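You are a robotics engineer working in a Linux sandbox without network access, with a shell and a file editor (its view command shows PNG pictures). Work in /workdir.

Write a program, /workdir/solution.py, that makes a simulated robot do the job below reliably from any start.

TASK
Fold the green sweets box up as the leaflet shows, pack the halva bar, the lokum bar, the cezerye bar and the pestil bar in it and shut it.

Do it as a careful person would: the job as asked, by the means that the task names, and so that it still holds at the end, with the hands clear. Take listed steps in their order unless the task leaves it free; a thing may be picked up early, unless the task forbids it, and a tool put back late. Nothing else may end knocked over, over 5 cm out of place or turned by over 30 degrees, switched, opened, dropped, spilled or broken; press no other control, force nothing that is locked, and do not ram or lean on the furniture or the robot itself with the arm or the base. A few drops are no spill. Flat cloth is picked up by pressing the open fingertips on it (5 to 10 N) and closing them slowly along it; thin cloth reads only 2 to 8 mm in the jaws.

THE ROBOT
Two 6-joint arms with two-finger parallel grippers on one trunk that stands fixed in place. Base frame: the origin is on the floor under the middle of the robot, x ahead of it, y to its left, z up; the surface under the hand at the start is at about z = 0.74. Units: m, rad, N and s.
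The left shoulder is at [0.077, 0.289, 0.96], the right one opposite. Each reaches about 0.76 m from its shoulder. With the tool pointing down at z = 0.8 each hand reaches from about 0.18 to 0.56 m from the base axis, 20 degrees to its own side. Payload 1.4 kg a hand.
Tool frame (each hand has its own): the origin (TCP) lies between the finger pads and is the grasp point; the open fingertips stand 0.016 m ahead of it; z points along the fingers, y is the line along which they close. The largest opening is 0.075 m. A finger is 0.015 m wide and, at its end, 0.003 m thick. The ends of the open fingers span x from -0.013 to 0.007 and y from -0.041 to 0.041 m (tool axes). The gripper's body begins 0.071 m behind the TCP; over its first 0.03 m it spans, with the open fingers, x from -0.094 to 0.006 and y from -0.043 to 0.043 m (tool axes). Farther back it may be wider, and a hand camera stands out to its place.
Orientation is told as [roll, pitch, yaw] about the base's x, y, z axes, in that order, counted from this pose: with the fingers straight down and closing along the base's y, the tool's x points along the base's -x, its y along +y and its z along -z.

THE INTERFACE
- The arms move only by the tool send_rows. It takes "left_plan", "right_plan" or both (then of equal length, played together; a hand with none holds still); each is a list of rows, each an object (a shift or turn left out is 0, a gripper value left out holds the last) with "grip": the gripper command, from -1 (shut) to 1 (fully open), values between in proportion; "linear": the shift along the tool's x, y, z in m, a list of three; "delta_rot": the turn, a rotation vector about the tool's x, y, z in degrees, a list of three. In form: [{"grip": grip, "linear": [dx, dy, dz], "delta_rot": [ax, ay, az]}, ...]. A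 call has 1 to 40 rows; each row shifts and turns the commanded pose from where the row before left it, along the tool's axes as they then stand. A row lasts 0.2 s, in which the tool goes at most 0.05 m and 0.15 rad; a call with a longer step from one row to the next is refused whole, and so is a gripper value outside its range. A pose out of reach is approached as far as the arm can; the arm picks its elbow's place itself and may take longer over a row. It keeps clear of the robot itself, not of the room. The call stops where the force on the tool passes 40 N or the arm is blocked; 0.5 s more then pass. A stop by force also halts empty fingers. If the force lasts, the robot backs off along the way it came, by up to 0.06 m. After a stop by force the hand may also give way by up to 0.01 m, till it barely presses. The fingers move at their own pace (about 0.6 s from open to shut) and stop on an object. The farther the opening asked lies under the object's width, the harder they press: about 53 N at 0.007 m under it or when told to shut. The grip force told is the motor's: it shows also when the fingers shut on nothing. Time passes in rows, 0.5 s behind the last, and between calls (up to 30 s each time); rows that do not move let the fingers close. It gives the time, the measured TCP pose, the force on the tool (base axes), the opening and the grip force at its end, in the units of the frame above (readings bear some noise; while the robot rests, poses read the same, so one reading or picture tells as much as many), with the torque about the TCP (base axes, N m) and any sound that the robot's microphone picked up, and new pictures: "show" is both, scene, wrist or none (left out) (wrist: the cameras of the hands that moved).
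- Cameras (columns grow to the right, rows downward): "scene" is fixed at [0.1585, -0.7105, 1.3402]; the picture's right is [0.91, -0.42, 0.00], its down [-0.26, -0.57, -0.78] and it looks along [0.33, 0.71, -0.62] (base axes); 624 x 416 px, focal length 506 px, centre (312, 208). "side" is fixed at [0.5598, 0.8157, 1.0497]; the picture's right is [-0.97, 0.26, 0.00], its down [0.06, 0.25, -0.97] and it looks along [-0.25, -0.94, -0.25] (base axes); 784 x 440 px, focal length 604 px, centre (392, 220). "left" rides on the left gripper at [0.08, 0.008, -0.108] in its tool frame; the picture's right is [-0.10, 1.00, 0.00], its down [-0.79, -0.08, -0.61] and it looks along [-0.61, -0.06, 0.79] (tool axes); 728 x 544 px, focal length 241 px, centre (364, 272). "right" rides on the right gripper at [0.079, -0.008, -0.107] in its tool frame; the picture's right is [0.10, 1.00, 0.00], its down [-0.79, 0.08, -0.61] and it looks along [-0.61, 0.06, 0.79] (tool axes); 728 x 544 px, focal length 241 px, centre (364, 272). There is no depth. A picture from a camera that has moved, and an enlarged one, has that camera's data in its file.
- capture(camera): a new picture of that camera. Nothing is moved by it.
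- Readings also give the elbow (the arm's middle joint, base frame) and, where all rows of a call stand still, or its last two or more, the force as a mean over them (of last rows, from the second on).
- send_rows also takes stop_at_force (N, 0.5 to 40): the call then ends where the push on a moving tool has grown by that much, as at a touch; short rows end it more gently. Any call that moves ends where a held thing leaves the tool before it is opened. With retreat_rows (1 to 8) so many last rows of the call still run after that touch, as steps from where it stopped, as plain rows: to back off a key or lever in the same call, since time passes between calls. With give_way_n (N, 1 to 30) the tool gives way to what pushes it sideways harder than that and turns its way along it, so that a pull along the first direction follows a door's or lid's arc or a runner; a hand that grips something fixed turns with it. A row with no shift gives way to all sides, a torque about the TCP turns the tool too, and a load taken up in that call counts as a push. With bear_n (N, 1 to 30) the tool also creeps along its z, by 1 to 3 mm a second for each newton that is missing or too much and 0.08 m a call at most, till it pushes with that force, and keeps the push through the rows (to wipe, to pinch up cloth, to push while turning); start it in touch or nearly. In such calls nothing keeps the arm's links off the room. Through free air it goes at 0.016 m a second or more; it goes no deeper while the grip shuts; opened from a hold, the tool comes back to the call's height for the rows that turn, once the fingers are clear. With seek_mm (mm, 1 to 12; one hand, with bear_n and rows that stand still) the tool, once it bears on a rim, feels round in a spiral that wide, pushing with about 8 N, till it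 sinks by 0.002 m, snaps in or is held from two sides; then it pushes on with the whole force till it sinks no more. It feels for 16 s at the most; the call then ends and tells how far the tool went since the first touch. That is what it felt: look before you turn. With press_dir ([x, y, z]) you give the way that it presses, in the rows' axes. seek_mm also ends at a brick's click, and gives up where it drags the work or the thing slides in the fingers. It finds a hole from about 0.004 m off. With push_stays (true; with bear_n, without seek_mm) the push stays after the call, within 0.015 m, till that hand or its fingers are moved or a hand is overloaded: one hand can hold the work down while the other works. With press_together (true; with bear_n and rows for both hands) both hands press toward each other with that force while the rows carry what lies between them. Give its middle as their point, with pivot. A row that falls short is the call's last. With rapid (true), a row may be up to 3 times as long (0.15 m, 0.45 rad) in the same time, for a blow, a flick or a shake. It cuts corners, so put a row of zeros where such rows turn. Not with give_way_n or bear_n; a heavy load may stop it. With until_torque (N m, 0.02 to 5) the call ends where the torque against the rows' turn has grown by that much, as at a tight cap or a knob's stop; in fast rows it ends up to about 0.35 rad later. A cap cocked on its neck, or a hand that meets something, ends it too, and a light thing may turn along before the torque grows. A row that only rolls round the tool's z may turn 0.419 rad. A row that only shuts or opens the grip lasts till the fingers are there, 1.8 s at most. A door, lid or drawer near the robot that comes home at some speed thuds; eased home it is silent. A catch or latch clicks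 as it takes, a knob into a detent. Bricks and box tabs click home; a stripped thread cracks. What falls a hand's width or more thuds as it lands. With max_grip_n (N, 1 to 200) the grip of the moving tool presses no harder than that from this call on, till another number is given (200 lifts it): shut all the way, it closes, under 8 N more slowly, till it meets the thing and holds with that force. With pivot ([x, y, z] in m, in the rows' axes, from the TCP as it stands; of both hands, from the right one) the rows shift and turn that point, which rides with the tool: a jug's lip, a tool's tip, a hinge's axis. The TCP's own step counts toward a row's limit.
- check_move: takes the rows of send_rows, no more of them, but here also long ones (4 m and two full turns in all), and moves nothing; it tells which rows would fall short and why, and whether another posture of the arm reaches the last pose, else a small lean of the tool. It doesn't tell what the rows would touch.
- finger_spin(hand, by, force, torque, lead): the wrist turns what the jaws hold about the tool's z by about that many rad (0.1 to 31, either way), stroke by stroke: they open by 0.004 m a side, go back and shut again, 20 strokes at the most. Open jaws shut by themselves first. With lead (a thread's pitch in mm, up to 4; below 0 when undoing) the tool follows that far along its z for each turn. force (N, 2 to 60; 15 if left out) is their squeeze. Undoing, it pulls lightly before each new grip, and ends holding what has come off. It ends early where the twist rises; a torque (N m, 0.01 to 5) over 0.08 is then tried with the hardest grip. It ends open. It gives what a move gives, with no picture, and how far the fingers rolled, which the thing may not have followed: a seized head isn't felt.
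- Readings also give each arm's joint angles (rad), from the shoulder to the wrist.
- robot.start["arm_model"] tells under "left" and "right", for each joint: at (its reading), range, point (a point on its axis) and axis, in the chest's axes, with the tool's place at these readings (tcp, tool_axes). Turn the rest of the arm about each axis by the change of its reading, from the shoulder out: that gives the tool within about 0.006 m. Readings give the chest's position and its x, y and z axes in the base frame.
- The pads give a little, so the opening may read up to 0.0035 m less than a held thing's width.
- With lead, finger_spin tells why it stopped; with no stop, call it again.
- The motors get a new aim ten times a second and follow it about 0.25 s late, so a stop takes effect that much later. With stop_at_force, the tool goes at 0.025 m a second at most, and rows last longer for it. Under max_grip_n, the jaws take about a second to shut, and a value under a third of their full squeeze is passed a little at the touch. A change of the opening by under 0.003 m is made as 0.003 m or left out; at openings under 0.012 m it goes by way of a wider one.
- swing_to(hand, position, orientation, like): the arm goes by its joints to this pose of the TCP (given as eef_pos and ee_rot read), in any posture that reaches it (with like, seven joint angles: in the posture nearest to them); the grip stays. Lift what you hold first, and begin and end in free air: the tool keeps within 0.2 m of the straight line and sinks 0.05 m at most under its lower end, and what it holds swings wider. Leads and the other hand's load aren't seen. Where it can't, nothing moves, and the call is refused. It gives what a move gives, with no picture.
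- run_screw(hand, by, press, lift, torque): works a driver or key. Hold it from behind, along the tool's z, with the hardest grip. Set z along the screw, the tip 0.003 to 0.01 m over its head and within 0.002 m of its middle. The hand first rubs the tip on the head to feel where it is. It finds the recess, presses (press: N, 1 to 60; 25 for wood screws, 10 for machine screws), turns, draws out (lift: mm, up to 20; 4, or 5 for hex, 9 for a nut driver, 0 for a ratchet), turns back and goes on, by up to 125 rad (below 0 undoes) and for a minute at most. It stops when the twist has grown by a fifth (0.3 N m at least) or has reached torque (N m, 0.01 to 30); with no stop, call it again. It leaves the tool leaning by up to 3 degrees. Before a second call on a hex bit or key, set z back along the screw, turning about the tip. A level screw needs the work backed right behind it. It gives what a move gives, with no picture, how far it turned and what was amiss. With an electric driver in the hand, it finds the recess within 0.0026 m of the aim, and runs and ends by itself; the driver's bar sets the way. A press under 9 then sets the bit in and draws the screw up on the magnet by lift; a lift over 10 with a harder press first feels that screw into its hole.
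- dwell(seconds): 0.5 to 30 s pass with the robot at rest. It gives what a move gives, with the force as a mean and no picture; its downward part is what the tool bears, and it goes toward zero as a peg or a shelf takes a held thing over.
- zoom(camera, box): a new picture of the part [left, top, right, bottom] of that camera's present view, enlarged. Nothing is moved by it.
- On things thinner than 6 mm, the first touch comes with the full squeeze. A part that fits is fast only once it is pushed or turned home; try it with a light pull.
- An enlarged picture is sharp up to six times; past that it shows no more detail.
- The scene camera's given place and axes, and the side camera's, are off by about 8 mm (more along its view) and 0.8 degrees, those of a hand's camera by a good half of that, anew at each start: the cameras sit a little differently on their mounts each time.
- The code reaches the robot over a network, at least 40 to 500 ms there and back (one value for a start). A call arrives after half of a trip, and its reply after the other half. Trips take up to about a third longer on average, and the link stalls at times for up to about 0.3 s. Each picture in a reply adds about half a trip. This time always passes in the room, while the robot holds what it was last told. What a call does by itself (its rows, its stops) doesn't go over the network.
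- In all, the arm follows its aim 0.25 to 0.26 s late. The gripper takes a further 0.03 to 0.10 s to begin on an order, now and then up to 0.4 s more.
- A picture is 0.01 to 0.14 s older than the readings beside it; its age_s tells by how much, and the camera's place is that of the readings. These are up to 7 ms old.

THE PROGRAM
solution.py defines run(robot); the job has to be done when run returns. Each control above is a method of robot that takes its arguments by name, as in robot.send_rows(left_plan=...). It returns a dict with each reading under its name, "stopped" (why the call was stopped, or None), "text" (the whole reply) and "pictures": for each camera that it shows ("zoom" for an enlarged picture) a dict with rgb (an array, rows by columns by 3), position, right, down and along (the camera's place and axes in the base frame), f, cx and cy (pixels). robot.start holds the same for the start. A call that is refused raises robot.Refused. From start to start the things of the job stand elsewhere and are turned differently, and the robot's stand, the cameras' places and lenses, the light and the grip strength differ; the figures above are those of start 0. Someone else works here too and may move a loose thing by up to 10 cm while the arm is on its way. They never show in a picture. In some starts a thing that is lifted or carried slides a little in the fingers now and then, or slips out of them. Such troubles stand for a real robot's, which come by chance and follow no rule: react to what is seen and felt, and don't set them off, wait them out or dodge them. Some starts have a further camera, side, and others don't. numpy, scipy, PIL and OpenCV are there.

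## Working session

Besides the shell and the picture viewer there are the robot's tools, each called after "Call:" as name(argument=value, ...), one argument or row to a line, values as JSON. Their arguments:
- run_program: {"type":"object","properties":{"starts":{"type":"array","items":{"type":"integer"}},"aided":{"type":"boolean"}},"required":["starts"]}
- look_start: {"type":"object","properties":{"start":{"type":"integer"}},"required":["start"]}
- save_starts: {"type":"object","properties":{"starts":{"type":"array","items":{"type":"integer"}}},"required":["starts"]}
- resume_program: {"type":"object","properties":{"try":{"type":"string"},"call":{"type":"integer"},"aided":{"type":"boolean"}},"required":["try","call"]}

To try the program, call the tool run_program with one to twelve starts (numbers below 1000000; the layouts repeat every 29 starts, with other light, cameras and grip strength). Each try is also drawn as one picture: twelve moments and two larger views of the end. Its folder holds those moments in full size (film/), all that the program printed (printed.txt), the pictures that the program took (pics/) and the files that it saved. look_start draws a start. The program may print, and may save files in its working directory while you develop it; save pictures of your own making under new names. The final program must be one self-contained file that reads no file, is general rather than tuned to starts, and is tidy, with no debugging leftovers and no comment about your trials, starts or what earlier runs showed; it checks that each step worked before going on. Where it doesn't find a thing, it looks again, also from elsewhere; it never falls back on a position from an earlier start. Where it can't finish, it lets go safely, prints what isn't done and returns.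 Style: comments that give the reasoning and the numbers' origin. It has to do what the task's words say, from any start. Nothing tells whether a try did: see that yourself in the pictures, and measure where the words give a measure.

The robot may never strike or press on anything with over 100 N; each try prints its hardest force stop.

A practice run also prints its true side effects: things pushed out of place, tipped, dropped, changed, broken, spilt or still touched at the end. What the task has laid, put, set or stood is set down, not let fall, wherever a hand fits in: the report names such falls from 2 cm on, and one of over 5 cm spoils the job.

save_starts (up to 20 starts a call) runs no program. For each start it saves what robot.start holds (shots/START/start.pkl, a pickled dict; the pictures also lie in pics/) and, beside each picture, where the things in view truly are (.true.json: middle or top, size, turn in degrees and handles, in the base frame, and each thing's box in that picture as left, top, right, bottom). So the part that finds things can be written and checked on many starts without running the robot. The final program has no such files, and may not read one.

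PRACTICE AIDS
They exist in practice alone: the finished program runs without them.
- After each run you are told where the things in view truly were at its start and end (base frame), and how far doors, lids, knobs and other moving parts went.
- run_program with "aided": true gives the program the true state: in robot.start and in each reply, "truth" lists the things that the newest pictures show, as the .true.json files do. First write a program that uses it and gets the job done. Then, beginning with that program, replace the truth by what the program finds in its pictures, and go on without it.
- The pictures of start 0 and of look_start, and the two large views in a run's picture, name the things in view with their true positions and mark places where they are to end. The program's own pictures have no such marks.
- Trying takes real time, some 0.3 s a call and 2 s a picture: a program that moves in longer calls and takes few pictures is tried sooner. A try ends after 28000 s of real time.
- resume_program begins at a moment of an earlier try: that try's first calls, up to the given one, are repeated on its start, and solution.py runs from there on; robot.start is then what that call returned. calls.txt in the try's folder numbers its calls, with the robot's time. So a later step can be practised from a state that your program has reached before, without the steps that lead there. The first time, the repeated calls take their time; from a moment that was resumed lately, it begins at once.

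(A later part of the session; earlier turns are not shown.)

```bash
cd /workdir; cat dev/core.py dev/plan.py
```

```text
# ---------------------------------------------------------------- hands
HANDS = ('left', 'right')
TABLE = 0.74
TIP = np.array([0.0, 0.0, 0.016])
PEAK = np.array([0.006, 0.0, 0.0155])
OPEN = 0.075

def carried(pose, before, after):
    """Poses that have moved with the box."""
    Q = after.R @ before.R.T
    return after.pos + (pose[0] - before.pos) @ Q.T, Q @ pose[1]

class Key:
    """One step of a hand, for one variant or an array of them: the true pose, the jaws' opening, the state of the
    box then, and the force and torque that the hand exerts. `loads` lists (force, tool point at which it acts)."""
    def __init__(self, p, R, opening=0.0, box=None, loads=(), ask=None):
        self.p, self.R, self.opening, self.box = p, R, opening, box
        self.ask = opening if ask is None else ask
        self.cost = 0.0
        self.into = None          # the way into a panel that resists with an unknown force
        self.rise = 0.0           # how steeply the finger has to rise with that panel's edge
        self.grip = None          # the force that the jaws are to be limited to from here on
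        self.least = 0.0          # the opening under which the jaws have missed what they should hold
        self.push = np.zeros(p.shape[:-1] + (6,))
        for force, point in loads:
            self.push[..., :3] += force
            self.push[..., 3:] += np.cross(apply(R, point), force)
    def one(self):
        key = Key(self.p[0], self.R[0], self.opening, self.box, ask=self.ask)
        key.push, key.into, key.rise, key.least, key.grip = self.push[0], self.into, self.rise, self.least, self.grip
        return key
    def plus(self, force):
        key = Key(self.p, self.R, self.opening, self.box, [(force, TIP)], self.ask)
        key.push += self.push
        return key
    def carried(self, before, after):
        """The same step when the box is at another place."""
        key = Key(*carried((self.p, self.R), before, after), self.opening, after.with_(self.box.ang), ask=self.ask)
        key.push = (self.push.reshape(-1, 3) @ before.R @ after.R.T).reshape(self.push.shape)
        return key
    def off(self, shift, opening=None, box=None):
        """The same pose, shifted and without load."""
        return Key(self.p + shift, self.R, self.opening if opening is None else opening, box or self.box)

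class Hand:
    load = NO_LOAD                    # balls round what it carries, in tool axes
    def __init__(self, start, name):
        self.name, self.chain = name, Chain(start, name)
        self.q = self.chain.q0.copy()
        self.slack = np.zeros(6)      # side of the gear play that each joint rests on, -1 to 1
        self.read(start)
        self.cmd = self.q.copy()      # joint angles of the commanded pose
        self.sense = np.zeros(6)      # side of the friction band that the command is on
        self.band = np.array([[-6, -25, -26, -14, -10, -11], [6, 25, 10, 17, 10, 11]]) / 1000
        self.aim = self.q.copy()      # joint angles wanted at the end of the last move
        self.push = np.zeros(6)       # force and torque about the TCP that it is to exert
        self.opening = OPEN
        self.holds = None             # the panel that it presses on the table
        self.err = np.zeros(24)
    def read(self, r):
        self.stands_at(np.array(r[self.name + '_eef_pos'], float), rot_of(r[self.name + '_ee_rot']), np.array(r[self.name + '_joint angles'], float)[JOINTS])
        self.force = np.array(r[self.name + '_ft_force'], float)
        self.width = float(r[self.name + '_grip_width'])
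    def stands_at(self, p_read, R_read, q):
        """The pose is told more finely than the joint angles, so these are fitted to it."""
        self.p_read, self.R_read = p_read, R_read
        p, R, J = self.chain.jac(q)
        q = q + np.linalg.solve(J.T @ J + 1e-5 * np.eye(6), J.T @ np.r_[p_read - p, lg(R_read @ R.T)])
        self.travel = np.abs(q - self.q)
        self.slack = np.clip(self.slack + (q - self.q) / 0.012, -1, 1)
        self.q = q
    def true(self, q=None, err=None, slack=None):
        q = self.q if q is None else q
        e = self.err if err is None else err
        slack = self.slack if slack is None else slack
        p, R = self.chain.fk(q + e[:6] + e[6:12] * slack)
        return p + e[12:15] + R @ e[18:21], rv(e[15:18]) @ R
    def camera(self, err=None):
        e = self.err if err is None else err
        p, R = self.true(err=e)
        Q = rv(e[21:24])
        return p + R @ (PEAK + Q @ (self.eye[0] - PEAK)), R @ Q @ self.eye[1]
    def key(self, q=None):
        s = Key(*self.true(q), self.width, ask=self.opening)
        s.push = self.push
        return s
    def tip(self, point=TIP):
        p, R = self.true()
        return p + R @ point
    def solve(self, p, R, slack):
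        """Joint readings at which the hand truly has this pose."""
        e = self.err
        shift = e[:6] + e[6:12] * slack
        q, room, _ = self.chain.ik(p - e[12:15] - R @ e[18:21], rv(-e[15:18]) @ R)
        return q - shift, room
    def command(self, q, sense, push):
        lo, hi = self.band
        q = self.chain.loaded(q, push) if np.any(push) else q
        return np.clip(q + (lo + hi) / 2 + sense * (hi - lo) / 2, self.chain.lo + 0.01, self.chain.hi - 0.01)
    def told(self, p, R, push):
        """Roughly the pose that is commanded when the hand truly has this one."""
        return self.chain.fk(self.command(self.solve(p, R, 0)[0], 0, push))
    def learn(self, before):
        """A move against next to no force shows how far each joint trails its command."""
        miss = self.aim - self.q
        for j in np.flatnonzero((np.abs(self.sense) == 1) & (((self.q - before) * self.sense > 0.004) | (miss * self.sense > 0))):
            self.band[int(self.sense[j] > 0), j] += 0.5 * np.clip(miss[j], -0.012, 0.012)
        middle, half = np.clip(self.band.mean(0), -0.04, 0.04), np.clip((self.band[1] - self.band[0]) / 2, 0.002, 0.05)
        self.band = np.array([middle - half, middle + half])
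    def follow(self, poses, pushes):
        """Commands that lead the hand through true poses, each a friction band ahead of the joints."""
        out, slack = [], self.slack.copy()
        if not np.any(self.push):
            self.aim = self.q
        for i, (p, R) in enumerate(poses):
            q, room = self.solve(p, R, slack)
            if room < 0:
                note('out of reach', self.name, np.round(p, 3), round(room, 3))
            slack = np.clip(slack + (q - self.aim) / 0.012, -1, 1)
            self.sense = np.clip(self.sense + (q - self.aim) / 0.002, -1, 1)
            self.aim = q
            self.push = np.array(pushes[i], float)
            out.append(self.command(q, self.sense, self.push))
        return out
    def rows(self, commands):
        out = []
        for q in commands:
            (p0, Ra), (p1, Rb) = self.chain.fk(self.cmd), self.chain.fk(q)
            w = lg(Ra.T @ Rb)
            n = int(max(np.linalg.norm(p1 - p0) / 0.049, np.linalg.norm(w) / 0.148)) + 1
            for i in range(n):
                out.append({'linear': ((Ra @ rv(w * i / n)).T @ (p1 - p0) / n).tolist(), 'delta_rot': np.degrees(w / n).tolist()})
            self.cmd = q
        return out

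def between(a, b, point=TIP, step=0.02, turn=6.0, least=1):
    """Poses from a (left out) to b that move the given tool point along a straight line."""
    (pa, Ra), (pb, Rb) = a, b
    ta, tb, w = pa + Ra @ point, pb + Rb @ point, lg(Rb @ Ra.T)
    n = max(least, int(max(np.linalg.norm(tb - ta) / step, np.degrees(np.linalg.norm(w)) / turn)) + 1)
    out = []
    for u in np.arange(1, n + 1) / n:
        R = rv(u * w) @ Ra
        out.append((ta + u * (tb - ta) - R @ point, R))
    return out

def pose_at(P, R, point=TIP):
    return np.asarray(P, float) - R @ point, R

FINE = (0.012, 0.006, 0.003, 0.002, 0.0015)      # how far from its expected place an edge is sought, round by round
WIDE = (0.03, 0.02) + FINE
class World:
    """The robot and one Kalman filter over the box, both arms' errors and the fixed cameras' errors."""
    NB = 4 + len(HINGES)
    def __init__(self, robot):
        self.robot, self.last = robot, robot.start
        self.hands = {h: Hand(robot.start, h) for h in HANDS}
        self.fixed = {c: View(p) for c, p in robot.start['pictures'].items() if c not in HANDS}
        self.cam_err = {c: np.zeros(6) for c in self.fixed}
        sd = [0.05, 0.05, 0.002, 0.3] + [0.002] * len(HINGES)
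        self.slot = {}
        for h, hand in self.hands.items():
            v = View(robot.start['pictures'][h])
            hand.eye = hand.mount = (v.pos - hand.p_read) @ hand.R_read, hand.R_read.T @ v.R
            self.slot[h] = slice(len(sd), len(sd) + 24)
            sd += [0.015, 0.015, 0.02, 0.035, 0.035, 0.035] + [0.004, 0.003, 0.003, 0.008, 0.008, 0.012] + LOCAL_SD + [0.004] * 3 + [0.007] * 3
        for c in self.fixed:
            self.slot[c] = slice(len(sd), len(sd) + 6)
            sd += [0.01] * 3 + [0.012] * 3
        self.P = np.diag(np.square(sd))
        self.cameras = [*HANDS, *self.fixed]
        self.box, self.things, self.clicks = None, {}, 0
    def took(self, r):
        self.last = r
        for h, hand in self.hands.items():
            hand.read(r)
            keep = np.exp(-np.linalg.norm(hand.travel) / 0.6)
            k = np.arange(12, 18) + self.slot[h].start
            hand.err[12:18] *= keep
            self.P[k] *= keep
            self.P[:, k] *= keep
            self.P[k, k] += (1 - keep ** 2) * np.square(LOCAL_SD)
        return r
    def play(self, commands, opening=None, rest=2, **options):
        plans = {h: self.hands[h].rows(c) for h, c in commands.items()}
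        for h, w in (opening or {}).items():
            w = np.atleast_1d(w)
            self.hands[h].opening = w[-1]
            plans[h] = plans.get(h) or [{} for _ in w]
            for i, width in enumerate(w):
                plans[h][i * len(plans[h]) // len(w)]['grip'] = float(np.clip(2 * width / OPEN - 1, -1, 1))
        n = max(map(len, plans.values())) + rest
        for i in range(0, n, 40):
            part = {h + '_plan': [dict(row) for row in (p + [{'linear': [0, 0, 0]}] * n)[i:min(n, i + 40)]] for h, p in plans.items()}
            r = self.took(self.robot.send_rows(**part, **options))
            if any(w in r['text'] for w in ('click','thud','crack')): note('SOUND',[l for l in r['text'].split('\n') if any(w in l for w in ('click','thud','crack'))],[k for k in r if 'sound' in k])
            self.clicks += r['text'].count('click')
            self.slipped = 'left the tool' in (r['stopped'] or '')
            # A row that falls short does no harm if the arm catches up by the last one.
            short = ' '.join(re.findall(r'out of reach[^:]*: row ([\d ]+)', r['text'])).split()
            if short: note('SHORT', [l[-120:] for l in r['text'].split('\n') if 'reach' in l])
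            if r['stopped'] or str(min(n - i, 40)) in short:
                note('STOP', r['stopped'] and r['stopped'][:70], [r[h + '_ft_force'] for h in HANDS])
                # A stop makes the measured poses the commanded ones, so a hand that holds the box down has to press anew.
                for h, hand in self.hands.items():
                    if r['stopped'] or h in plans:
                        push, hand.cmd, hand.aim, hand.push = hand.push, hand.q.copy(), hand.q.copy(), np.zeros(6)
                        if hand.holds and h not in plans and self.slipped:
                            self.took(self.robot.send_rows(**{h + '_plan': hand.rows(hand.follow([hand.true()] * 2, [push / 2, push]))}))
                return False
        return True
    def shift_state(self, dx):
        b = self.box
        self.box = Box(b.pos + dx[:3], axis_turn((0, 0, 1), dx[3]) @ b.R, {n: b.ang[n] + np.degrees(d) for n, d in zip(HINGES, dx[4:])})
        for h, hand in self.hands.items():
            hand.err += dx[self.slot[h]]
        for c in self.fixed:
            self.cam_err[c] += dx[self.slot[c]]
    def loosen(self, shift=0.0, turn=0.0, **angles):
        for k, s in ((0, shift), (1, shift), (3, np.radians(turn))):
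            self.P[k, k] += s * s
    def unsure(self, name, angle, sd):
        k = 4 + HINGES.index(name)
        self.P[k], self.P[:, k] = 0, 0
        self.P[k, k] = np.radians(sd) ** 2
        self.box.ang[name] = angle
    def place_view(self, camera, pic):
        """The view at its corrected place, and how that place depends on the filter's state."""
        v = View(pic)
        H = np.zeros((6, len(self.P)))
        if camera in self.hands:
            hand = self.hands[camera]
            R = v.R @ hand.mount[1].T
            hand.stands_at(v.pos - R @ hand.mount[0], R, hand.q)
            v.pos, v.R = hand.camera()
            for j in range(24):
                p, R = hand.camera(hand.err + 1e-5 * np.eye(24)[j])
                H[:, self.slot[camera].start + j] = np.r_[p - v.pos, lg(R @ v.R.T)] / 1e-5
            v.noise = [0.0003] * 3 + [0.002] * 3
        else:
            e = self.cam_err[camera]
            v.pos, v.R = self.fixed[camera].pos + e[:3], rv(e[3:]) @ self.fixed[camera].R
            H[:, self.slot[camera]] = np.eye(6)
            v.noise = [0.0003] * 3 + [0.0002] * 3
        v.H, v.camera = H, camera
        balls = [shape_of(self, h) for h in HANDS]
        v.balls = np.concatenate([b[0][0] for b in balls]), np.concatenate([b[2] for b in balls])
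        return v
    def trial(self, views, guesses, reaches=FINE, moved=0.0):
        """The state fitted to pictures from the best of some guesses at the box, which may have `moved` that far unseen."""
        P = self.P + np.diag(np.square(np.r_[moved, moved, 0, 5 * moved, np.zeros(len(self.P) - 4)]))
        H = np.vstack([np.eye(self.NB, len(P))] + [v.H for v in views])
        S = H @ P @ H.T + np.diag(np.square([1e-5] * self.NB + sum((v.noise for v in views), [])))
        fits = [(box, *fit(box, [copy.copy(v) for v in views], S, reaches)) for box in guesses]
        box, z, S_after, good, seen = max(fits, key=lambda f: f[3].sum() - 0.3 * f[4].sum())
        K = P @ H.T @ np.linalg.inv(S)
        return SimpleNamespace(box=box, z=z, step=K @ z, P=P - K @ (S - S_after) @ K.T, good=good, seen=seen,
                               score=good.sum() - 0.3 * seen.sum(), share=good.sum() / max(seen.sum(), 60))
    def accept(self, trial, views):
        self.box, self.P = trial.box, (trial.P + trial.P.T) / 2
        self.shift_state(trial.step)
        for v, d in zip(views, trial.z[self.NB:].reshape(-1, 6)):
            v.pos, v.R = v.pos + d[:3], rv(d[3:]) @ v.R
LOCAL_SD = [0.0015] * 3 + [0.006] * 3

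def fit(box, views, prior, reaches):
    """The step of the box's pose, its creases and each camera's pose that makes the outlines match."""
    nb = World.NB
    x = np.zeros(len(prior))
    stiffness = np.linalg.inv(prior)
    first = [(v.pos.copy(), v.R.copy()) for v in views]
    def place(x):
        for i, (v, (p, R)) in enumerate(zip(views, first)):
            d = x[nb + 6 * i:nb + 6 * i + 6]
            v.pos, v.R = p + d[:3], rv(d[3:]) @ R
        return Box(box.pos + x[:3], axis_turn((0, 0, 1), x[3]) @ box.R, {n: box.ang[n] + np.degrees(d) for n, d in zip(HINGES, x[4:])})
    for reach in reaches:
        b = place(x)
        Rs, ts = b.frames()
        rs, Js, ws, noises, panels, seen = [], [], [], [], [], []
        for i, v in enumerate(views):
            e = visible_edges(b, v)
            off, w = find_edges(v, e, reach)
            m = w > 0
            k, scale = E_PANEL[e['k'][m]], e['scale'][m]
            P = ts[k] + np.einsum('nij,nj->ni', Rs[k], e['flat'][m])
            q, n = (P - v.pos) @ v.R, e['normal'][m]
            g = np.c_[n, -np.sum(n * q[:, :2], 1) / q[:, 2]] @ v.R.T    # metres across the edge per metre of the point
            J = np.zeros((len(P), len(x)))
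            J[:, :3], J[:, 3] = g, np.cross(P - b.pos, g)[:, 2]
            for j, name in enumerate(HINGES):
                R, t = Rs[j + 1], ts[j + 1]
                J[:, 4 + j] = RIDES[j + 1, k] * (np.cross(P - t - R @ PANELS[name]['pivot'], g) @ (R @ PANELS[name]['axis']))
            J[:, nb + 6 * i:nb + 6 * i + 6] = -np.c_[g, np.cross(P - v.pos, g)]
            rs.append(-off[m] / scale), Js.append(J), ws.append(w[m]), noises.append(np.hypot(0.0005, 0.7 / scale))
            panels.append(k), seen.append(E_PANEL[e['k']])
        r, J, weight, noise, panel, seen = map(np.concatenate, (rs, Js, ws, noises, panels, seen))
        dx = np.zeros(len(x))
        for width in (reach, reach / 2, reach / 4, reach / 4):
            c = np.maximum(width, noise)
            w = 0.5 * weight / (1 + ((r + J @ dx) / c) ** 2) ** 2 / c ** 2
            A = J.T @ (J * w[:, None]) + stiffness
            dx = -np.linalg.solve(A, J.T @ (w * r) + stiffness @ x)
        x += dx
    good = np.abs(r + J @ dx) < 1.5 * noise
    return x, np.linalg.inv(A), np.bincount(panel[good], minlength=len(NAMES)), np.bincount(seen, minlength=len(NAMES))

def _rides():
    M = np.eye(len(NAMES))
    for i, n in enumerate(NAMES[1:], 1):
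        M[:, i] += M[:, NAMES.index(PANELS[n]['parent'])]
    return M
RIDES = _rides()   # RIDES[a, b] is 1 where panel b moves with crease a
# ---------------------------------------------------------------- choosing poses and ways
class Trouble(Exception):
    """A step that can't be done as planned."""

def other(h):
    return HANDS[h == 'left']

def panel_blocks(box):
    """A thin block for each panel that stands off the table."""
    out = {}
    for name, R, t in zip(NAMES, *box.frames()):
        ring = PANELS[name]['outline']
        lo, hi = ring.min(0), ring.max(0)
        if (ring @ R[2, :2] + t[2]).max() > box.pos[2] + 0.003:
            out[name] = t + R[:, :2] @ (lo + hi) / 2, R, np.r_[(hi - lo) / 2, CARD / 2]
    return out

def shape_of(W, h, keys=None):
    """The balls of an arm at these keys, or as it stands: true centres, commanded centres and radii."""
    hand, true, told = W.hands[h], [], []
    for s in keys or [hand.key()]:
        p, R = map(np.array, zip((s.p, s.R), hand.told(s.p, s.R, s.push) if keys else hand.chain.fk(hand.cmd)))
        c, r = arm_balls(p, R, hand.chain.ik(p, R)[2], s.opening, hand.load)
        true.append(c[0]), told.append(c[1])
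    return np.array(true), np.array(told), r
NOBODY = [], [], None

def eased(x):
    return np.minimum(x, 1 + 0.1 * (np.minimum(x, 4) - 1))

DEPTH = np.r_[TIP[2] - hand_balls(0)[:, 2], [1] * (len(NO_LOAD) + ARM_BALLS)]     # of each ball behind the fingertips
MARGIN = np.clip(0.003 + 0.1 * DEPTH, 0, 0.012)                  # grows from the tips, whose place is known best
SOME = (DEPTH > 0.06) | (np.arange(len(DEPTH)) % 3 == 0)

def clearance(c, r, blocks, touching=(), table=True):
    """For each pose, the least gap of its balls from the table and the blocks, in margins."""
    depth = DEPTH[:len(r)]
    gap = np.where((depth > 0.02) & table, c[..., 2] - r - TABLE - CARD, 1)
    low, high = c.min((0, 1)) - 0.09, c.max((0, 1)) + 0.09
    for name, b in blocks.items():
        size = np.abs(b[1]) @ b[2]
        if np.all(b[0] + size > low) and np.all(b[0] - size < high):
            gap = np.minimum(gap, np.where(depth > 0.045 if name in touching else True, block_gap(c, r, b), 1))
    return eased((gap / MARGIN[:len(r)]).min(1))

def ease(W, h, p, R, opening, box=None, mate=None, touching=(), floor=-1.0, push=0.0):
    """How well each pose suits: 1 and more is roomy, under 0 it is out of reach or meets something.
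    The fingers may meet the panels and things named in `touching`; poses under `floor` aren't worked out further."""
    hand = W.hands[h]
    mate = shape_of(W, other(h)) if mate is None else mate
    trunk = {name: b for name, b in TRUNK.items() if name != h}
    score = np.full(len(p), 2.0)
    # The true pose must clear the room; the commanded one, which the robot checks itself, must clear the robot.
    for told in (0, 1):
        k = np.flatnonzero(score > floor)
        pk, Rk = hand.told(p[k], R[k], np.broadcast_to(push, (len(p), 6))[k]) if told else (p[k], R[k])
        _, room, joints = hand.chain.ik(pk, Rk)
        score[k] = np.minimum(score[k], eased((room + 0.02) / 0.05 if told else (room - 0.03) / 0.2))
        m = score[k] > floor
        if not m.any():
            break
        k, (c, r) = k[m], arm_balls(pk[m], Rk[m], joints[m], opening, hand.load)
        if told:
            score[k] = np.minimum(score[k], clearance(c, r + 0.004, trunk, table=False))
        else:
            score[k] = np.minimum(score[k], clearance(c, r, {**trunk, **W.things, **panel_blocks(box or W.box)}, touching))
        for one in mate[told]:
            m = score[k] > floor
            if m.any():
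                gap = ball_gap(c[m][:, SOME], r[SOME], one[None, SOME], mate[2][SOME])
                score[k[m]] = np.minimum(score[k[m]], eased((gap - 0.005 * told) / 0.012))
    return score

JOINT_REACH = np.array([1, 1, 1, 0.7, 0.6, 0.35])   # how far a joint's turn moves the hand, roughly
def dense(qs, step=0.025):
    out = [qs[0][None]]
    for a, b in zip(qs, qs[1:]):
        n = int(np.max(np.abs(b - a) * JOINT_REACH) / step) + 1
        out.append(a + (b - a) * np.arange(1, n + 1)[:, None] / n)
    return np.concatenate(out)

def find_way(W, h, goal, opening, mate=None):
    """Joint waypoints from where the hand is to a pose, or None: the shortest clear way over a lazily checked roadmap."""
    hand = W.hands[h]
    chain, start = hand.chain, hand.true(hand.aim)
    ends = np.array([chain.ik(*start)[0], chain.ik(*goal)[0]])
    def worth(qs):
        return ease(W, h, *chain.fk(qs), opening, mate=mate)
    at_ends = worth(ends)
    def clear(qs):
        # Near its two ends the way need not be better than they are.
        away = np.abs((qs[:, None] - ends) * JOINT_REACH).max(2)
        return worth(qs) >= np.minimum(0.9, (at_ends - 0.25 + 6 * away).min(1))
    if at_ends[1] < -0.5:
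        return None
    if clear(dense(ends)).all():
        return ends
    rng = np.random.default_rng(0)
    nodes = [ends]
    for p, R in (start, goal):
        back = rng.uniform(0.01, 0.14, (50, 1)) * (rng.uniform(0, 1, (50, 1)) * (UP + R[:, 2]) - R[:, 2] + rng.normal(0, 0.25, (50, 3)))
        nodes.append(chain.ik(p + back, np.tile(R, (50, 1, 1)))[0])
    u = rng.uniform(0, 1, (200, 1))
    nodes.append(u * ends[0] + (1 - u) * ends[1] + rng.normal(0, 1, (200, 6)) * [0.35, 0.3, 0.3, 0.25, 0.25, 0.4] + [-0.15, -0.2, 0, 0, 0, 0])
    nodes = np.concatenate(nodes)
    nodes = np.r_[ends, nodes[2:][clear(nodes[2:]) & np.all((nodes[2:] > chain.lo) & (nodes[2:] < chain.hi), 1)]]
    # Long hops are dear, as they are less likely to be clear.
    length = np.linalg.norm((nodes[:, None] - nodes) * JOINT_REACH, axis=2) ** 1.3 + 0.05
    checked = set()
    for _ in range(150):
        dist, before = dijkstra(length, indices=0, return_predecessors=True)
        if np.isinf(dist[1]):
            break
        way = [1]
        while way[-1]:
            way.append(before[way[-1]])
        for a, b in zip(way, way[1:]):
            if (a, b) not in checked:
                if not clear(dense(nodes[[a, b]])).all():
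                    length[a, b] = length[b, a] = 0
                    break
                checked.add((a, b))
        else:
            return nodes[way[::-1]]
    return None

def follow_way(W, h, way, opening):
    hand = W.hands[h]
    qs = dense(way, 0.08)[1:]
    before = hand.q.copy()
    if abs(opening - hand.opening) > 0.002 and hand.load is NO_LOAD:
        W.play({}, {h: opening})
    if not W.play({h: hand.follow(list(zip(*hand.chain.fk(qs))), np.zeros((len(qs), 6)))}, rest=3):
        raise Trouble('the way was blocked')
    if np.linalg.norm(hand.tip() - hand.key(hand.aim).p - hand.key(hand.aim).R @ TIP) > 0.018:
        # So far off in free air, the robot's commanded pose isn't the one kept here.
        note('RESYNC', h, mm(hand.tip() - hand.key(hand.aim).p - hand.key(hand.aim).R @ TIP))
        hand.cmd = hand.command(hand.q, hand.sense, 0)
    else:
        hand.learn(before)

def travel(W, h, goal, opening):
    """Go to a pose through free air; the other hand makes room if it must."""
    let_go(W, h)
    way = find_way(W, h, goal, opening)
    if way is None:
        park(W, other(h), shape_of(W, h, [Key(*goal, opening)]))
        way = find_way(W, h, goal, opening)
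    if way is None:
        raise Trouble('no clear way')
    follow_way(W, h, way, opening)

def move(W, h, keys, step=0.008, chunk=3, **options):
    """Straight lines through the keys. Where the hand has no load it goes a few rows at a time, making up for its lag."""
    hand = W.hands[h]
    a, rows = hand.key(hand.aim), []
    for b in keys:
        part = between((a.p, a.R), (b.p, b.R), step=step, least=int(abs(b.ask - a.ask) / 0.02) + 1)
        for j, pose in enumerate(part):
            u = (j + 1) / len(part)
            rows.append((pose, a.push + u * (b.push - a.push), a.ask + u * (b.ask - a.ask) if b.ask and a.ask else b.ask))
        a = b
    while rows:
        free = not np.any(rows[0][1])
        n = next((i for i, row in enumerate(rows) if np.any(row[1]) == free or free and i == chunk), len(rows))
        (poses, pushes, widths), rows, before = zip(*rows[:n]), rows[n:], hand.q
        learns = free and not np.any(hand.push)
        if not W.play({h: hand.follow(poses, pushes)}, {h: widths}, rest=1, **options):
            return False
        if learns:
            hand.learn(before)
    return True

def drive(W, h, keys, most=9.0, **options):
    """Go through keys that push a panel, adding as much force as it takes to keep up with them."""
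    hand, extra, behind = W.hands[h], np.zeros(3), 0.0
    for key in keys:
        for _ in range(5):
            # A panel's edge is as much lower as the finger lags, and the tip must stay under it.
            step = key.plus(extra + 0.01 * UP)
            step.p = key.p - UP * np.clip(behind, 0, 0.008) * key.rise
            hand.aim = hand.q
            if not move(W, h, [step], **options) and not W.slipped:
                return False
            lag = step.p + key.R @ TIP - hand.tip()
            behind = lag @ key.into
            if behind < -0.016:
                return False
            extra = extra + 200 * lag     # the arm gives about 1 mm to 0.25 N
            extra -= min(extra @ key.into, 0) * key.into
            hardest = np.linalg.norm(extra) > most
            extra *= most / max(most, np.linalg.norm(extra))
            if behind < 0.0035 or hardest:
                break
    return True

def settle(W, h, key, within=0.0015):
    """Repeat a key until the fingertips are there."""
    for _ in range(3):
        if np.linalg.norm(W.hands[h].tip() - key.p - key.R @ TIP) < within:
            break
        move(W, h, [key])

def let_go(W, h):
    """Take a pressing hand off the card: straight up, or it drags the box along."""
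    hand = W.hands[h]
    if hand.holds:
        p, R = hand.true(hand.aim)
        hand.holds = None
        move(W, h, [Key(p + d, R, hand.opening) for d in (0.002 * UP, 0.008 * UP, 0.012 * UP - 0.015 * R[:, 2])])
        W.loosen(0.002, 1)

def leaning(lean, toward, spin):
    """Tool axes with the hand leaning by `lean` toward the bearing `toward`, camera first at bearing `spin` (degrees)."""
    lean, toward, spin = np.broadcast_arrays(*map(np.radians, (lean, toward, spin)))
    axis = np.stack([-np.sin(toward), np.cos(toward), 0 * toward], -1)
    return rv(axis * lean[..., None]) @ rv((spin - np.pi)[..., None] * UP) @ R0

def grid(*ranges):
    return [g.ravel() for g in np.meshgrid(*ranges, indexing='ij')]

def lowest_corner(R, opening=0.0):
    """The point of the fingertips that meets a level surface first."""
    down = -R[..., 2, :]
    return np.stack([0.0005 + 0.0055 * np.clip(down[..., 0] * 10, -1, 1), (opening / 2 + 0.0023) * np.clip(down[..., 1] * 10, -1, 1), 0 * down[..., 0] + TIP[2]], -1)

def park(W, h, mate=NOBODY):
    """Take a hand out of the way, on its own side and clear of where the other will be (`mate`)."""
    let_go(W, h)
    s, opening = 1 if h == 'left' else -1, W.hands[h].opening
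    for x, y, z in ((0.30, 0.30, 0.93), (0.30, 0.40, 0.95), (0.26, 0.48, 0.97), (0.32, 0.24, 1.0)):
        p, R = np.array([x, s * y, z]), leaning(15, 180 + s * (y - 0.36) * 300, 180 + s * (y - 0.36) * 300)
        way = find_way(W, h, (p, R), opening) if ease(W, h, p[None], R[None], opening, mate=mate)[0] > 1 else None
        if way is not None:
            return follow_way(W, h, way, opening)
    raise Trouble('no way back')
```

```bash
cd /workdir; cat dev/eye.py dev/see.py dev/dbg.py dev/x.py dev/off.py
```

```text
# ---------------------------------------------------------------- where each hand's camera sits
def _finger_outline():
    """Points (tool axes, y from the pad) round the end of a finger, as its own camera sees it."""
    line = np.array([(-18.5, 0, 0.2), (-9.1, 0, 10.2), (-5.3, 0, 15.5), (5.5, 0, 15.7), (6, 2.7, 15.3), (6, 6.9, -9.5), (6, 11, -19.5)]) / 1000
    parts = [(a + u * (b - a), b - a) for a, b, n in zip(line, line[1:], (6, 4, 8, 4, 16, 6)) for u in (np.arange(n) + 0.5) / n]
    return map(np.array, zip(*parts))
OUTLINE, OUTLINE_DIR = _finger_outline()

def pick(image, uv):
    uv = uv.astype(np.float32)
    return cv2.remap(image, uv[..., 0], uv[..., 1], cv2.INTER_LINEAR, borderMode=cv2.BORDER_REPLICATE)

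def find_eye(hand, pic):
    """The camera's place on the hand that makes both fingertips match the picture, and the worse tip's match (0 to 1)."""
    v = View(pic)
    v.pos, v.R = hand.mount
    rgb = cv2.GaussianBlur(v.rgb.astype(np.float32), (0, 0), 0.7)
    fingers = []
    for s in (-1, 1):
        P = (OUTLINE + [0, hand.width / 2, 0]) * [1, s, 1]
        t = v.project(P + 0.01 * OUTLINE_DIR * [1, s, 1])[0] - v.project(P)[0]
        inside = np.array([(-0.012, s * (hand.width / 2 + y), -0.025) for y in np.linspace(-0.004, 0.016, 15)])
        colours = pick(rgb, v.project(inside[None])[0])[0]
        d = np.log((rgb + 12) / (np.median(colours[np.argsort(np.ptp(colours, axis=1))[:7]], 0) + 12))
        # The finger is dark grey: whatever has a colour, or is much brighter, isn't finger.
        other_colour = np.tanh(3 * np.ptp(d, axis=2) + 0.7 * np.maximum(d.mean(2) - 0.2, 0))
        fingers.append((P, s * np.c_[t[:, 1], -t[:, 0]] / np.linalg.norm(t, axis=1, keepdims=True), other_colour))
    shift = np.zeros(3)
    for span, count in ((0.012, 19), (0.002, 9), (0.002, 9), (0.0005, 7)):
        coarse = span > 0.01
        shifts = shift + (np.array(grid(*[np.linspace(-span, span, count)] * 3)).T * [1, 1, 2]) @ v.R.T
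        gap = v.f * (0.009 if coarse else 0.003)
        scores = []
        for P, normal, image in fingers:
            uv = v.project(P - shifts[:, None])[0]
            step = pick(image if coarse else rgb, uv + gap * normal) - pick(image if coarse else rgb, uv - gap * normal)
            scores.append((step if coarse else np.sqrt(np.linalg.norm(step, axis=-1))).mean(1))
        k = np.argmax(scores[0] + scores[1])
        shift, match = shifts[k], min(s[k] for s in scores) if coarse else match
    return v.pos + shift, match

# ---------------------------------------------------------------- finding things
def placed(points, poses):
    """Points (in a thing's axes, z from the table) at each of its poses x, y, yaw."""
    c, s = np.cos(np.radians(poses[:, 2:])), np.sin(np.radians(poses[:, 2:]))
    x, y, z = points.T
    return np.stack([poses[:, :1] + c * x - s * y, poses[:, 1:2] + s * x + c * y, TABLE + z + 0 * c], -1)

def search(score, middle, half, count):
    """The pose with the best score within a range, by sampling ever closer round the best few."""
    rng = np.random.default_rng(0)
    poses = middle + rng.uniform(-1, 1, (count, 3)) * half
    spread = np.array(half) / count ** (1 / 3) * 2
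    for keep in (30, 12, 6, 3, 2, 1):
        best = poses[np.argsort(-np.concatenate([score(poses[i:i + 2000]) for i in range(0, len(poses), 2000)]))[:keep]]
        poses = np.r_[best, np.repeat(best, 600 // keep, 0) + rng.normal(0, 1, (600, 3)) * spread]
        spread = spread * 0.5
    return best[0], score(best)[0]

def sampled(view, image, P):
    """An image's values at points, and 0 where they are out of the picture."""
    uv = view.project(P)[0].astype(np.float32)
    return cv2.remap(image, uv[..., 0], uv[..., 1], cv2.INTER_LINEAR, borderValue=0)

def unhidden(view):
    """1 where the picture shows no arm."""
    mask = np.ones(view.rgb.shape[:2], np.float32)
    centres, radii = view.balls
    uv, depth = view.project(centres)
    for c, d, r, far in zip(uv, depth, radii, np.linalg.norm(centres - view.pos, axis=1)):
        if d > r and far > r + 0.03:
            cv2.circle(mask, np.round(c).astype(int).tolist(), int(view.f * r * np.sqrt(far / d) / d) + 2, 0, -1)
    return mask

def find_box(box, views, half):
    """The box, folded as it is, moved within a range to where its silhouette lies nearest to that of the green in the pictures."""
    Rs, ts = frames = box.frames()
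    rim = (ts[E_PANEL] + apply(Rs[E_PANEL], E_POINT + 0.002 * E_OUT))[::3]
    seen = []
    for v in views:
        green, shown = v.feat[..., 0] > 0.08, unhidden(v)
        far = sum(cv2.distanceTransform((~(m & (shown > 0))).astype(np.uint8), cv2.DIST_L2, 3) for m in (green, ~green))
        image = shown * (0.7 - np.minimum(far * np.linalg.norm(v.pos - box.pos) / v.f, 0.05) / 0.05)
        seen.append((v, image.astype(np.float32), (rim[first_hit(frames, v.pos, rim - v.pos)[1] < 0] - [*box.pos[:2], TABLE]) @ box.R))
    def score(poses):
        return np.mean([sampled(v, image, placed(points, poses)).mean(1) for v, image, points in seen], 0)
    x, y, yaw = search(score, np.r_[box.pos[:2], box.yaw], half, 8000)[0]
    return Box([x, y, box.pos[2]], Rz(yaw), box.ang)

# Log red over green, log blue over green and log brightness, each less that of the table's wood, which takes out a camera's colour cast.
COLOURS = {'wood': (0, 0, -0.15), 'green': (-0.65, 0.2, -0.6), 'grey': (-0.17, 0.3, -0.9), 'halva': (-0.18, 0.25, 0.3),
           'lokum': (0.18, 0.41, -0.05), 'cezerye': (0.3, -0.3, -0.15), 'pestil': (0.06, 0.64, -0.75)}
BARS = ('halva', 'lokum', 'cezerye', 'pestil')
BAR = np.array([0.0425, 0.016, 0.0095])     # half sizes

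def colours(view):
    """For each colour, how much each pixel belongs to it (0 where an arm is in the way)."""
    r, g, b = np.log(cv2.GaussianBlur(view.rgb.astype(np.float32), (0, 0), 0.7) + 6).transpose(2, 0, 1)
    hue = np.dstack([r - g, b - g, g])
    wood = hue[(np.abs(hue[..., 0] - 0.27) < 0.17) & (np.abs(hue[..., 1] + 0.5) < 0.27)]
    hue -= np.median(wood, 0) if len(wood) > 2000 else np.float32([0.21, -0.36, 4.9])
    far = np.array([np.square((hue - np.float32(c)) * np.float32([1, 1, 0.25])).sum(2) for c in COLOURS.values()])
    near = np.exp((far.min(0) - far) / 0.015)
    return dict(zip(COLOURS, near / near.sum(0) * unhidden(view)))

def ring(a, b):
    """Points round a rectangle with these half sizes."""
    return np.array([(u * a, s * b) for s in (-1, 1) for u in np.linspace(-0.9, 0.9, 7)] + [(s * a, u * b) for s in (-1, 1) for u in (-0.7, -0.25, 0.25, 0.7)])

def level(points, z):
    return np.c_[points, np.full(len(points), z)]

def find_bar(name, views, middle=(0.42, 0.0), half=(0.36, 0.66), taken=()):
    """A bar's block and how well it matches (0 to 1): its colour just inside its outline, and table or card just outside."""
    images = []
    for v in views:
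        c = v.colours = v.colours or colours(v)
        # Print and glare are as white as the halva's wrapper.
        own = c[name] + 0.5 * c['halva'] * (name != 'halva')
        images.append((own - c['wood'] - 0.5 * c['green'] - 0.3 * c['grey'], c['wood'] + c['green'] - own, c[name], sum(c.values())))
    inside, outside = ring(*BAR[:2] - 0.002), ring(*BAR[:2] + 0.003)
    points = np.concatenate([level(p, z) for p in (inside, outside) for z in (0.001, 2 * BAR[2])])
    def score(poses):
        P, total, shown = placed(points, poses), 0, 0
        for v, (own, ground, _, seen) in zip(views, images):
            a, b = np.split(P, 2, 1)
            # A point beside the bar is hidden by it at one of the two heights at most.
            match = sampled(v, own, a).mean(1) + np.maximum(*np.split(sampled(v, ground, b), 2, 1)).mean(1)
            part = sampled(v, seen, P).mean(1)
            weight = part / np.linalg.norm(a[:, 0] - v.pos, axis=1) ** 2
            total, shown = total + weight * match / 2, shown + weight * part
        return total / (shown + 1.5) - sum(np.linalg.norm(poses[:, :2] - other[:2], axis=1) < 0.025 for other in taken)
    cells = np.stack(np.meshgrid(*[np.arange(m - h, m + h, 0.005) for m, h in zip(middle, half)], [TABLE + BAR[2]], indexing='ij'), -1)[:, :, 0]
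    plan = sum(sampled(v, image[2], cells) for v, image in zip(views, images)) / (0.5 + sum(sampled(v, image[3], cells) for v, image in zip(views, images)))
    spots = cv2.GaussianBlur(plan, (0, 0), 2) - 2 * cv2.GaussianBlur(plan, (0, 0), 9)
    found = []
    for _ in range(5):
        i, j = np.unravel_index(spots.argmax(), spots.shape)
        spots[max(i - 6, 0):i + 7, max(j - 6, 0):j + 7] = -9
        found.append(search(score, np.r_[cells[i, j, :2], 0], (0.03, 0.03, 90), 1500))
    (x, y, yaw), match = max(found, key=lambda f: f[1])
    return block((x, y, TABLE + BAR[2]), BAR, Rz(yaw)), match

SHEET = np.array([0.21, 0.149, 0.004])      # the leaflet is an A3 sheet that leans back on its stand at 60 degrees
def find_leaflet(views):
    """The leaflet's block and how well it matches: white along its margin, and wood before its foot and beside its lower corners."""
    def on_sheet(points):
        return level(np.array(points), 0) @ Rx(60).T + [0, 0, 0.003]
    margin = on_sheet([(x, 0.005) for x in np.linspace(-0.2, 0.2, 11)] + [(s * 0.205, y) for s in (-1, 1) for y in np.linspace(0.01, 0.29, 12)])
    beside = np.r_[[(x, -0.008, 0) for x in np.linspace(-0.2, 0.2, 11)], on_sheet([(s * 0.218, y) for s in (-1, 1) for y in np.linspace(0.01, 0.15, 8)])]
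    images = []
    for v in views:
        c = v.colours = v.colours or colours(v)
        white = cv2.GaussianBlur(c['halva'] + 0.7 * c['grey'] - c['wood'], (0, 0), 2)
        images.append((white, cv2.GaussianBlur(c['wood'] - 0.5 * c['halva'], (0, 0), 2)))
    def score(poses):
        return np.mean([sampled(v, white, placed(margin, poses)).mean(1) + sampled(v, wood, placed(beside, poses)).mean(1) for v, (white, wood) in zip(views, images)], 0) / 2
    (x, y, yaw), match = search(score, (0.62, 0, -90), (0.25, 0.4, 40), 20000)
    R = Rz(yaw) @ Rx(60)
    return block([x, y, TABLE + 0.003] + SHEET[1] * R[:, 1], SHEET, R), match

def snap(W, cameras):
    return [W.place_view(c, W.robot.capture(camera=c)['pictures'][c]) for c in cameras]

def look(W, cameras, tries=({},)):
    """Update the state from new pictures; `tries` lists crease angles that the box may have. Gives the views."""
    views, guesses = snap(W, cameras), [W.box.with_(t) for t in tries]
    while True:
        best = W.trial(views, guesses)
        if best.share < 0.7:
            # The box may have been moved; a fit at another place has to be clearly better.
            places = [find_box(g, views, (0.13, 0.13, 45)) for g in (best.box, guesses[-1])[:len(guesses)]]
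            places.append(max((W.trial(views, [p], WIDE, 0.02) for p in places), key=lambda t: t.score).box)
            moved = W.trial(views, [Box(places[-1].pos, places[-1].R, g.ang) for g in guesses] + [best.box], WIDE, 0.02)
            best = moved if moved.score > best.score + 0.08 * best.seen.sum() + 10 else best
            note('  SEARCH', 'moved' if best is moved else 'same', round(best.share, 2), round(moved.share, 2))
        if len(views) == len(W.cameras) or best.share > 0.45 and np.linalg.norm(best.box.pos + best.step[:3] - W.box.pos) < 0.015:
            break
        views += snap(W, [c for c in W.cameras if c not in cameras])
    if best.share < 0.3:
        raise Trouble('the box is not where it was')
    W.accept(best, views)
    looked(W, views, best)
    return views

def find_bars(W, views, names):
    """The halva comes last, since glare on another bar looks like it."""
    for name in sorted(names, key=lambda n: n == 'halva'):
        W.things.pop(name, None)
        bar, match = find_bar(name, views, taken=[W.things[n][0] for n in BARS if n in W.things and n != 'halva'])
        note('  bar', name, mm(bar[0][:2], 0), round(float(match), 2))
        if match > 0.42:
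            W.things[name] = bar

def overview(W, lean, x=0.3, y=0.3):
    """Pictures from high over each side of the table, with the fingers pointing forward by `lean` so that they hide less of it."""
    for h, s in sorted(zip(HANDS, (1, -1)), key=lambda o: o[1] * W.hands[o[0]].tip()[1]):
        travel(W, h, (np.array([x + 0.002 * lean, s * y, 0.97]), leaning(lean, 180, 180)), OPEN)

def calibrate(W, matches):
    """Find each camera's place on its hand from the fingertips in its picture; this takes a plain ground behind them."""
    for h, hand in W.hands.items():
        if matches[h] < 0.5:
            eye, match = find_eye(hand, W.robot.zoom(camera=h, box=[250, 200, 480, 372])['pictures']['zoom'])
            note('  eye', h, mm(eye - hand.mount[0]), round(float(match), 2))
            if match > matches[h]:
                hand.eye, matches[h] = (eye, hand.eye[1]), match

def survey(W):
    """Find the flat blank, the leaflet and the bars."""
    matches, W.box = dict.fromkeys(HANDS, 0.3), Box((0.38, 0, TABLE + CARD / 2), np.eye(3))
    calibrate(W, matches)
    for x, y in ((0.3, 0.3), (0.27, 0.2), (0.3, 0.42)):
        overview(W, 0, x, y)
        calibrate(W, matches)
        views = snap(W, W.cameras)
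        guesses = [find_box(Box((0.38, 0, TABLE + CARD / 2), Rz(yaw)), views, (0.25, 0.35, 50)) for yaw in (0, 90, 180, 270)]
        best = W.trial(views, guesses, (0.06, 0.045, 0.03) + WIDE, 0.05)
        note('  blank', round(best.share, 2))
        if best.share < 0.55:
            continue
        W.accept(best, views)
        looked(W, views, best)
        overview(W, 28, x, y)
        views += look(W, HANDS)
        leaflet, match = find_leaflet(views)
        note('  leaflet', mm(leaflet[0][:2], 0), round(float(match), 2))
        find_bars(W, views, BARS)
        if match > 0.3 and len(W.things) >= len(BARS):
            W.things['leaflet'] = leaflet
            # The table reaches at least as far as what lies on it.
            points = [W.box.at(*1000 * p, 0, n) for n in NAMES for p in PANELS[n]['outline']] + [W.things[n][0] for n in BARS]
            points += [leaflet[0] + s * SHEET[0] * leaflet[1][:, 0] for s in (-1, 1)]
            W.table = cv2.convexHull(np.float32(points)[:, :2].copy())
            return
    raise Trouble('the blank, the leaflet or a bar was not found')
TRUE={'front wall':'front','wall top':'top','inner wall':'inner','back wall':'back','lid':'lid','lid flap':'flap','left side':'side-','right side':'side+','left front ear':'fear-','right front ear':'fear+','left back ear':'bear-','right back ear':'bear+','left lid wing':'wing-','right lid wing':'wing+'}
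def true_box(truth,prev=None):
    T={t['name']:t for t in truth}
    b=T['green sweets box']; ang=dict(prev.ang) if prev else {}
    for n,t in T.items():
        if n[17:] in TRUE: ang[TRUE[n[17:]]]=t['now']
    B=Box([*b['centre'][:2],0.7415],Rz(b['yaw']),ang); B.tilt=b.get('tilt'); B.z=b['centre'][2]
    B.known=[TRUE[n[17:]] for n in T if n[17:] in TRUE]
    return B
def draw(box,view,name=None,extra=None,up=1):
    im=cv2.resize(view.rgb[:,:,::-1].copy(),None,fx=up,fy=up,interpolation=cv2.INTER_CUBIC)
    e=visible_edges(box,view)
    off,w=find_edges(view,e,0.002)
    for uv,ww,o,sc in zip(e['uv'],w,off,e['scale']):
        cv2.circle(im,tuple(np.round(((uv+0.5)*up-0.5)*16).astype(int).tolist()),16,(0,255,255) if ww>0 and abs(o)<max(1,0.001*sc) else (0,0,255),-1,cv2.LINE_AA,4)
    for P in (extra if extra is not None else []):
        uv=view.project(P)[0]; cv2.circle(im,tuple(np.round(((uv+0.5)*up-0.5)*16).astype(int).tolist()),32,(255,0,255),-1,cv2.LINE_AA,4)
    if name: cv2.imwrite(name,im)
    return im
def loadpic(f):
    import json
    p=json.load(open(f[:-4]+'.json')); p['rgb']=cv2.imread(f)[:,:,::-1].copy(); return p
LOG=open('log.txt','w')
def note(*a):
    print(*a,file=LOG,flush=True)
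def mm(v,k=1): return np.round(np.asarray(v)*1000,k).tolist()
np.set_printoptions(suppress=True,linewidth=200)
class Counted:
    """dev: counts calls, keeps the truth of the last pictures"""
    def __init__(s,r,n=0): s.r,s.n,s.start,s.Refused,s.replies=r,n,r.start,r.Refused,[]
    def __getattr__(s,k):
        def f(**kw):
            s.n+=1; r=getattr(s.r,k)(**kw)
            if k=='capture': s.replies=s.replies[-5:]+[(s.n,kw['camera'],r)]
            return r
        return f
def freeze(W):
    d={k:v for k,v in W.__dict__.items() if k not in('robot','hands','fixed','box','last','play')}
    d['box']=(W.box.pos,W.box.R,W.box.ang); d['fixed']={c:(v.pos,v.R,v.f,v.c,v.size) for c,v in W.fixed.items()}
    d['hands']={h:{**H.__dict__,'chain':H.chain.__dict__} for h,H in W.hands.items()}
    return copy.deepcopy(d)
def thaw(d,robot=None):
    d=copy.deepcopy(d)
    def mk(cls,dd):
        o=cls.__new__(cls); o.__dict__.update(dd); return o
    W=mk(World,d); W.robot=robot; W.last=getattr(robot,'start',None); W.box=Box(*d['box'])
    W.fixed={c:mk(View,dict(pos=v[0],R=v[1],f=v[2],c=v[3],size=v[4],_feat=None)) for c,v in d['fixed'].items()}
    W.hands={h:mk(Hand,{**H,'chain':mk(Chain,H['chain'])}) for h,H in d['hands'].items()}
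    W.cameras=[*HANDS,*W.fixed]; W.__dict__.setdefault('clicks',0)
    return W
def save(W,tag):
    pickle.dump((freeze(W),W.robot.n),open(f'state_{W.robot.n:04d}.pkl','wb')); note('SAVE',tag,'call',W.robot.n,'t',round(W.last['t']),'real',round(time.time()-T0))
T0=time.time()
def load(robot,path):
    d,n=pickle.load(open(path,'rb')); return thaw(d,Counted(robot,n))
def known_truth(replies):
    T=None; kn=set()
    for r in replies:
        if 'truth' in r:
            try: T=true_box(r['truth'],T); kn|=set(T.known)
            except KeyError: pass
    if T is not None: T.known=kn
    return T
_look=look
def look(W,cameras,tries=({},)):
    pickle.dump((freeze(W),list(cameras),list(tries)),open(f'look_{W.robot.n+1:04d}.pkl','wb'))
    return _look(W,cameras,tries)
def looked(W,views,best):
    rs=W.robot.replies[-len(views):]; T=known_truth([r[2] for r in rs]); b=W.box
    head='look',rs[0][0],''.join(v.camera[0] for v in views),f'{best.good.sum()}/{best.seen.sum()}'
    if T is None: note(*head,mm(b.pos,0),round(b.yaw),' '.join(f'{k} {v:.0f}' for k,v in b.ang.items() if abs(v)>1.5 and len(views)>1))
    else:
        note(*head,'off',mm(b.pos-T.pos,0),round((b.yaw-T.yaw+180)%360-180),' '.join(f'{k} {b.ang[k]:.0f}/{T.ang[k]:.0f}' for k in HINGES if k in T.known and abs(b.ang[k]-T.ang[k])>3))
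        pickle.dump((T.pos,T.R,{k:T.ang[k] for k in T.known}),open(f'true_{rs[0][0]:04d}.pkl','wb'))
NS=[0]; TRACE=[0]; BRIEF=[0]
def trace(W,h,keys,every=1,**options):
    H=W.hands[h]
    for n in range(0,len(keys),every):
        ok=_move(W,h,keys[n:n+every],**options); G=W.last[h+'_grip_force']
        r=W.robot.zoom(camera=h,box=[164,120,564,420]); cv2.imwrite(f's_{NS[0]:03d}.png',r['pictures']['zoom']['rgb'][:,:,::-1]); NS[0]+=1
        T=known_truth([r]); p,R=H.true(); pa,Ra=H.true(H.aim)
        tips=[np.round(W.box.local(p+R@(TIP+[0,s*H.width/2,0])),1).tolist() for s in(-1,1)]
        if NS[0]%TRACE[0]==0: note(' s',NS[0]-1,h[0],*np.round(tips).tolist()[:1+(H.width>0.002)],f'w{H.width*1000:.0f}','lag',np.round((pa+Ra@TIP-p-R@TIP)@W.box.R*1000).tolist(),'P',np.round(H.push[:3]@W.box.R).tolist(),
             '' if T is None else ' '.join(f'{k} {T.ang[k]:.0f}' for k in HINGES if k in T.known and abs(T.ang[k]-W.box.ang[k])>2)+f' {mm((T.pos-W.box.pos)[:2]@W.box.R[:2,:2],0)} {T.tilt}')
        if not ok and not W.slipped: break
    return ok
_move=move
def move(W,h,keys,**options):
    return trace(W,h,keys,**options) if TRACE[0] else _move(W,h,keys,**options)
def run(robot):
    try: run2(robot)
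    except Exception:
        import traceback; note(''.join(l for l in traceback.format_exc().splitlines(True) if '^^' not in l)[-700:])
import os,sys,pickle
os.makedirs('/tmp/off',exist_ok=True); _cwd=os.getcwd(); os.chdir('/tmp/off')
exec(''.join(open('/workdir/dev/'+f).read() for f in('base.py','model.py','kin.py','core.py','plan.py','eye.py','see.py','fold.py','job.py','dbg.py','x.py')))
os.chdir(_cwd)
class Fake:
    def __init__(s,n): s.start=pickle.load(open(f'/workdir/shots/{n}/start.pkl','rb'))
def why(W,h,s,touching=(),mate=None):
    """binding constraints for one key"""
    hand=W.hands[h]; out={}
    depth=np.r_[TIP[2]-hand_balls(s.opening)[:,2],[1]*(3+ARM_BALLS)]; margin=np.clip(0.003+0.1*depth,0,0.012)
    for told in (0,1):
        p,R=hand.told(s.p[None],s.R[None],s.push[None]) if told else (s.p[None],s.R[None])
        q,room,j=hand.chain.ik(p,R); out['room%d'%told]=float(((room+0.02)/0.05 if told else (room-0.03)/0.2)[0]),int(np.argmin(np.minimum(q-hand.chain.lo,hand.chain.hi-q)))
        c,r=arm_balls(p,R,j,s.opening)
        g=np.where(depth>0.02+told,c[...,2]-r-TABLE-CARD,1)[0]/margin; out['table%d'%told]=g.min(),g.argmin()
        for name,b in (TRUNK if told else {**TRUNK,**W.things,**panel_blocks(s.box or W.box)}).items():
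            counts=depth>0.045 if name in touching else depth<1 if name==h else True
            g=np.where(counts,block_gap(c,r,b)-(0.003 if told else -0.004*(name in TRUNK)),1)[0]/margin; out[name+str(told)]=g.min(),g.argmin()
    return ' '.join(f'{k}:{v[0]:.2f}#{v[1]}' for k,v in sorted(out.items(),key=lambda kv:kv[1][0])[:2])
def diag(W,st,n=3):
    keys=st.keys(W.box,np.arange(len(st.cost)))
    for h in HANDS:
        sc=np.array([ease(W,h,s.p,s.R,s.opening,s.box,NOBODY,st.touching,-9,s.push) for s in keys[::2]+keys[-1:]])
        for i in np.argsort(st.cost-sc.min(0))[:n]:
            j=sc[:,i].argmin(); s=(st.steps(W.box,i)[::2]+st.steps(W.box,i)[-1:])[j]
            print(h,i,round(sc[j,i],2),'cost',round(st.cost[i],2),'key',2*j,'z',s.R[:,2].round(2),'x',s.R[:,0].round(2),why(W,h,s,st.touching))

import json,glob
def shot_truth(n): return sum([json.load(open(f))['things'] for f in glob.glob(f'/workdir/shots/{n}/pics/000_*.true.json')],[])

def offline(W,verbose=True):
    """perfect tracking, no pictures; reports how near the commanded poses come"""
    g=globals(); W.stat=dict(calls=0,rows=0,looks=0,arm=9,trunk=9)
    def play(commands,opening=None,rest=2,**options):
        n=0
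        for h,w in (opening or {}).items(): W.hands[h].opening=W.hands[h].width=np.atleast_1d(w)[-1]
        for h in opening or {}:
            if options.get('max_grip_n')==16 and W.hands[h].width==0: W.hands[h].width=0.06
        for h,c in commands.items():
            H=W.hands[h]; n=max(n,len(H.rows(c))); H.q=H.aim.copy()
            P,Q=H.chain.fk(np.array(c)); a,r=arm_balls(P,Q,H.chain.ik(P,Q)[2],H.opening); m=shape_of(W,other(h))
            gap=ball_gap(a,r,m[1],m[2]); tr=min(block_gap(a,r,b).min() for k,b in TRUNK.items() if k!=h)
            if verbose and (gap.min()<0.006 or tr<0.002): print('   NEAR',h,'row',gap.argmin(),'of',len(gap),mm(gap.min()),'trunk',mm(tr))
            W.stat['arm']=min(W.stat['arm'],gap.min()); W.stat['trunk']=min(W.stat['trunk'],tr)
        W.stat['calls']+=1; W.stat['rows']+=n+rest
        W.last={h+'_grip_force':0 for h in HANDS}; W.last['t']=0
        return True
    W.play=play; W.true=None
    def look(W,cams,*a,**k): W.stat['looks']+=len(cams)
    g['look']=look; g['truth_now']=g['save']=lambda *a,**k:None; g['note']=print if verbose else lambda *a:None
    Hand.learn=lambda s,b:None
    return W
```

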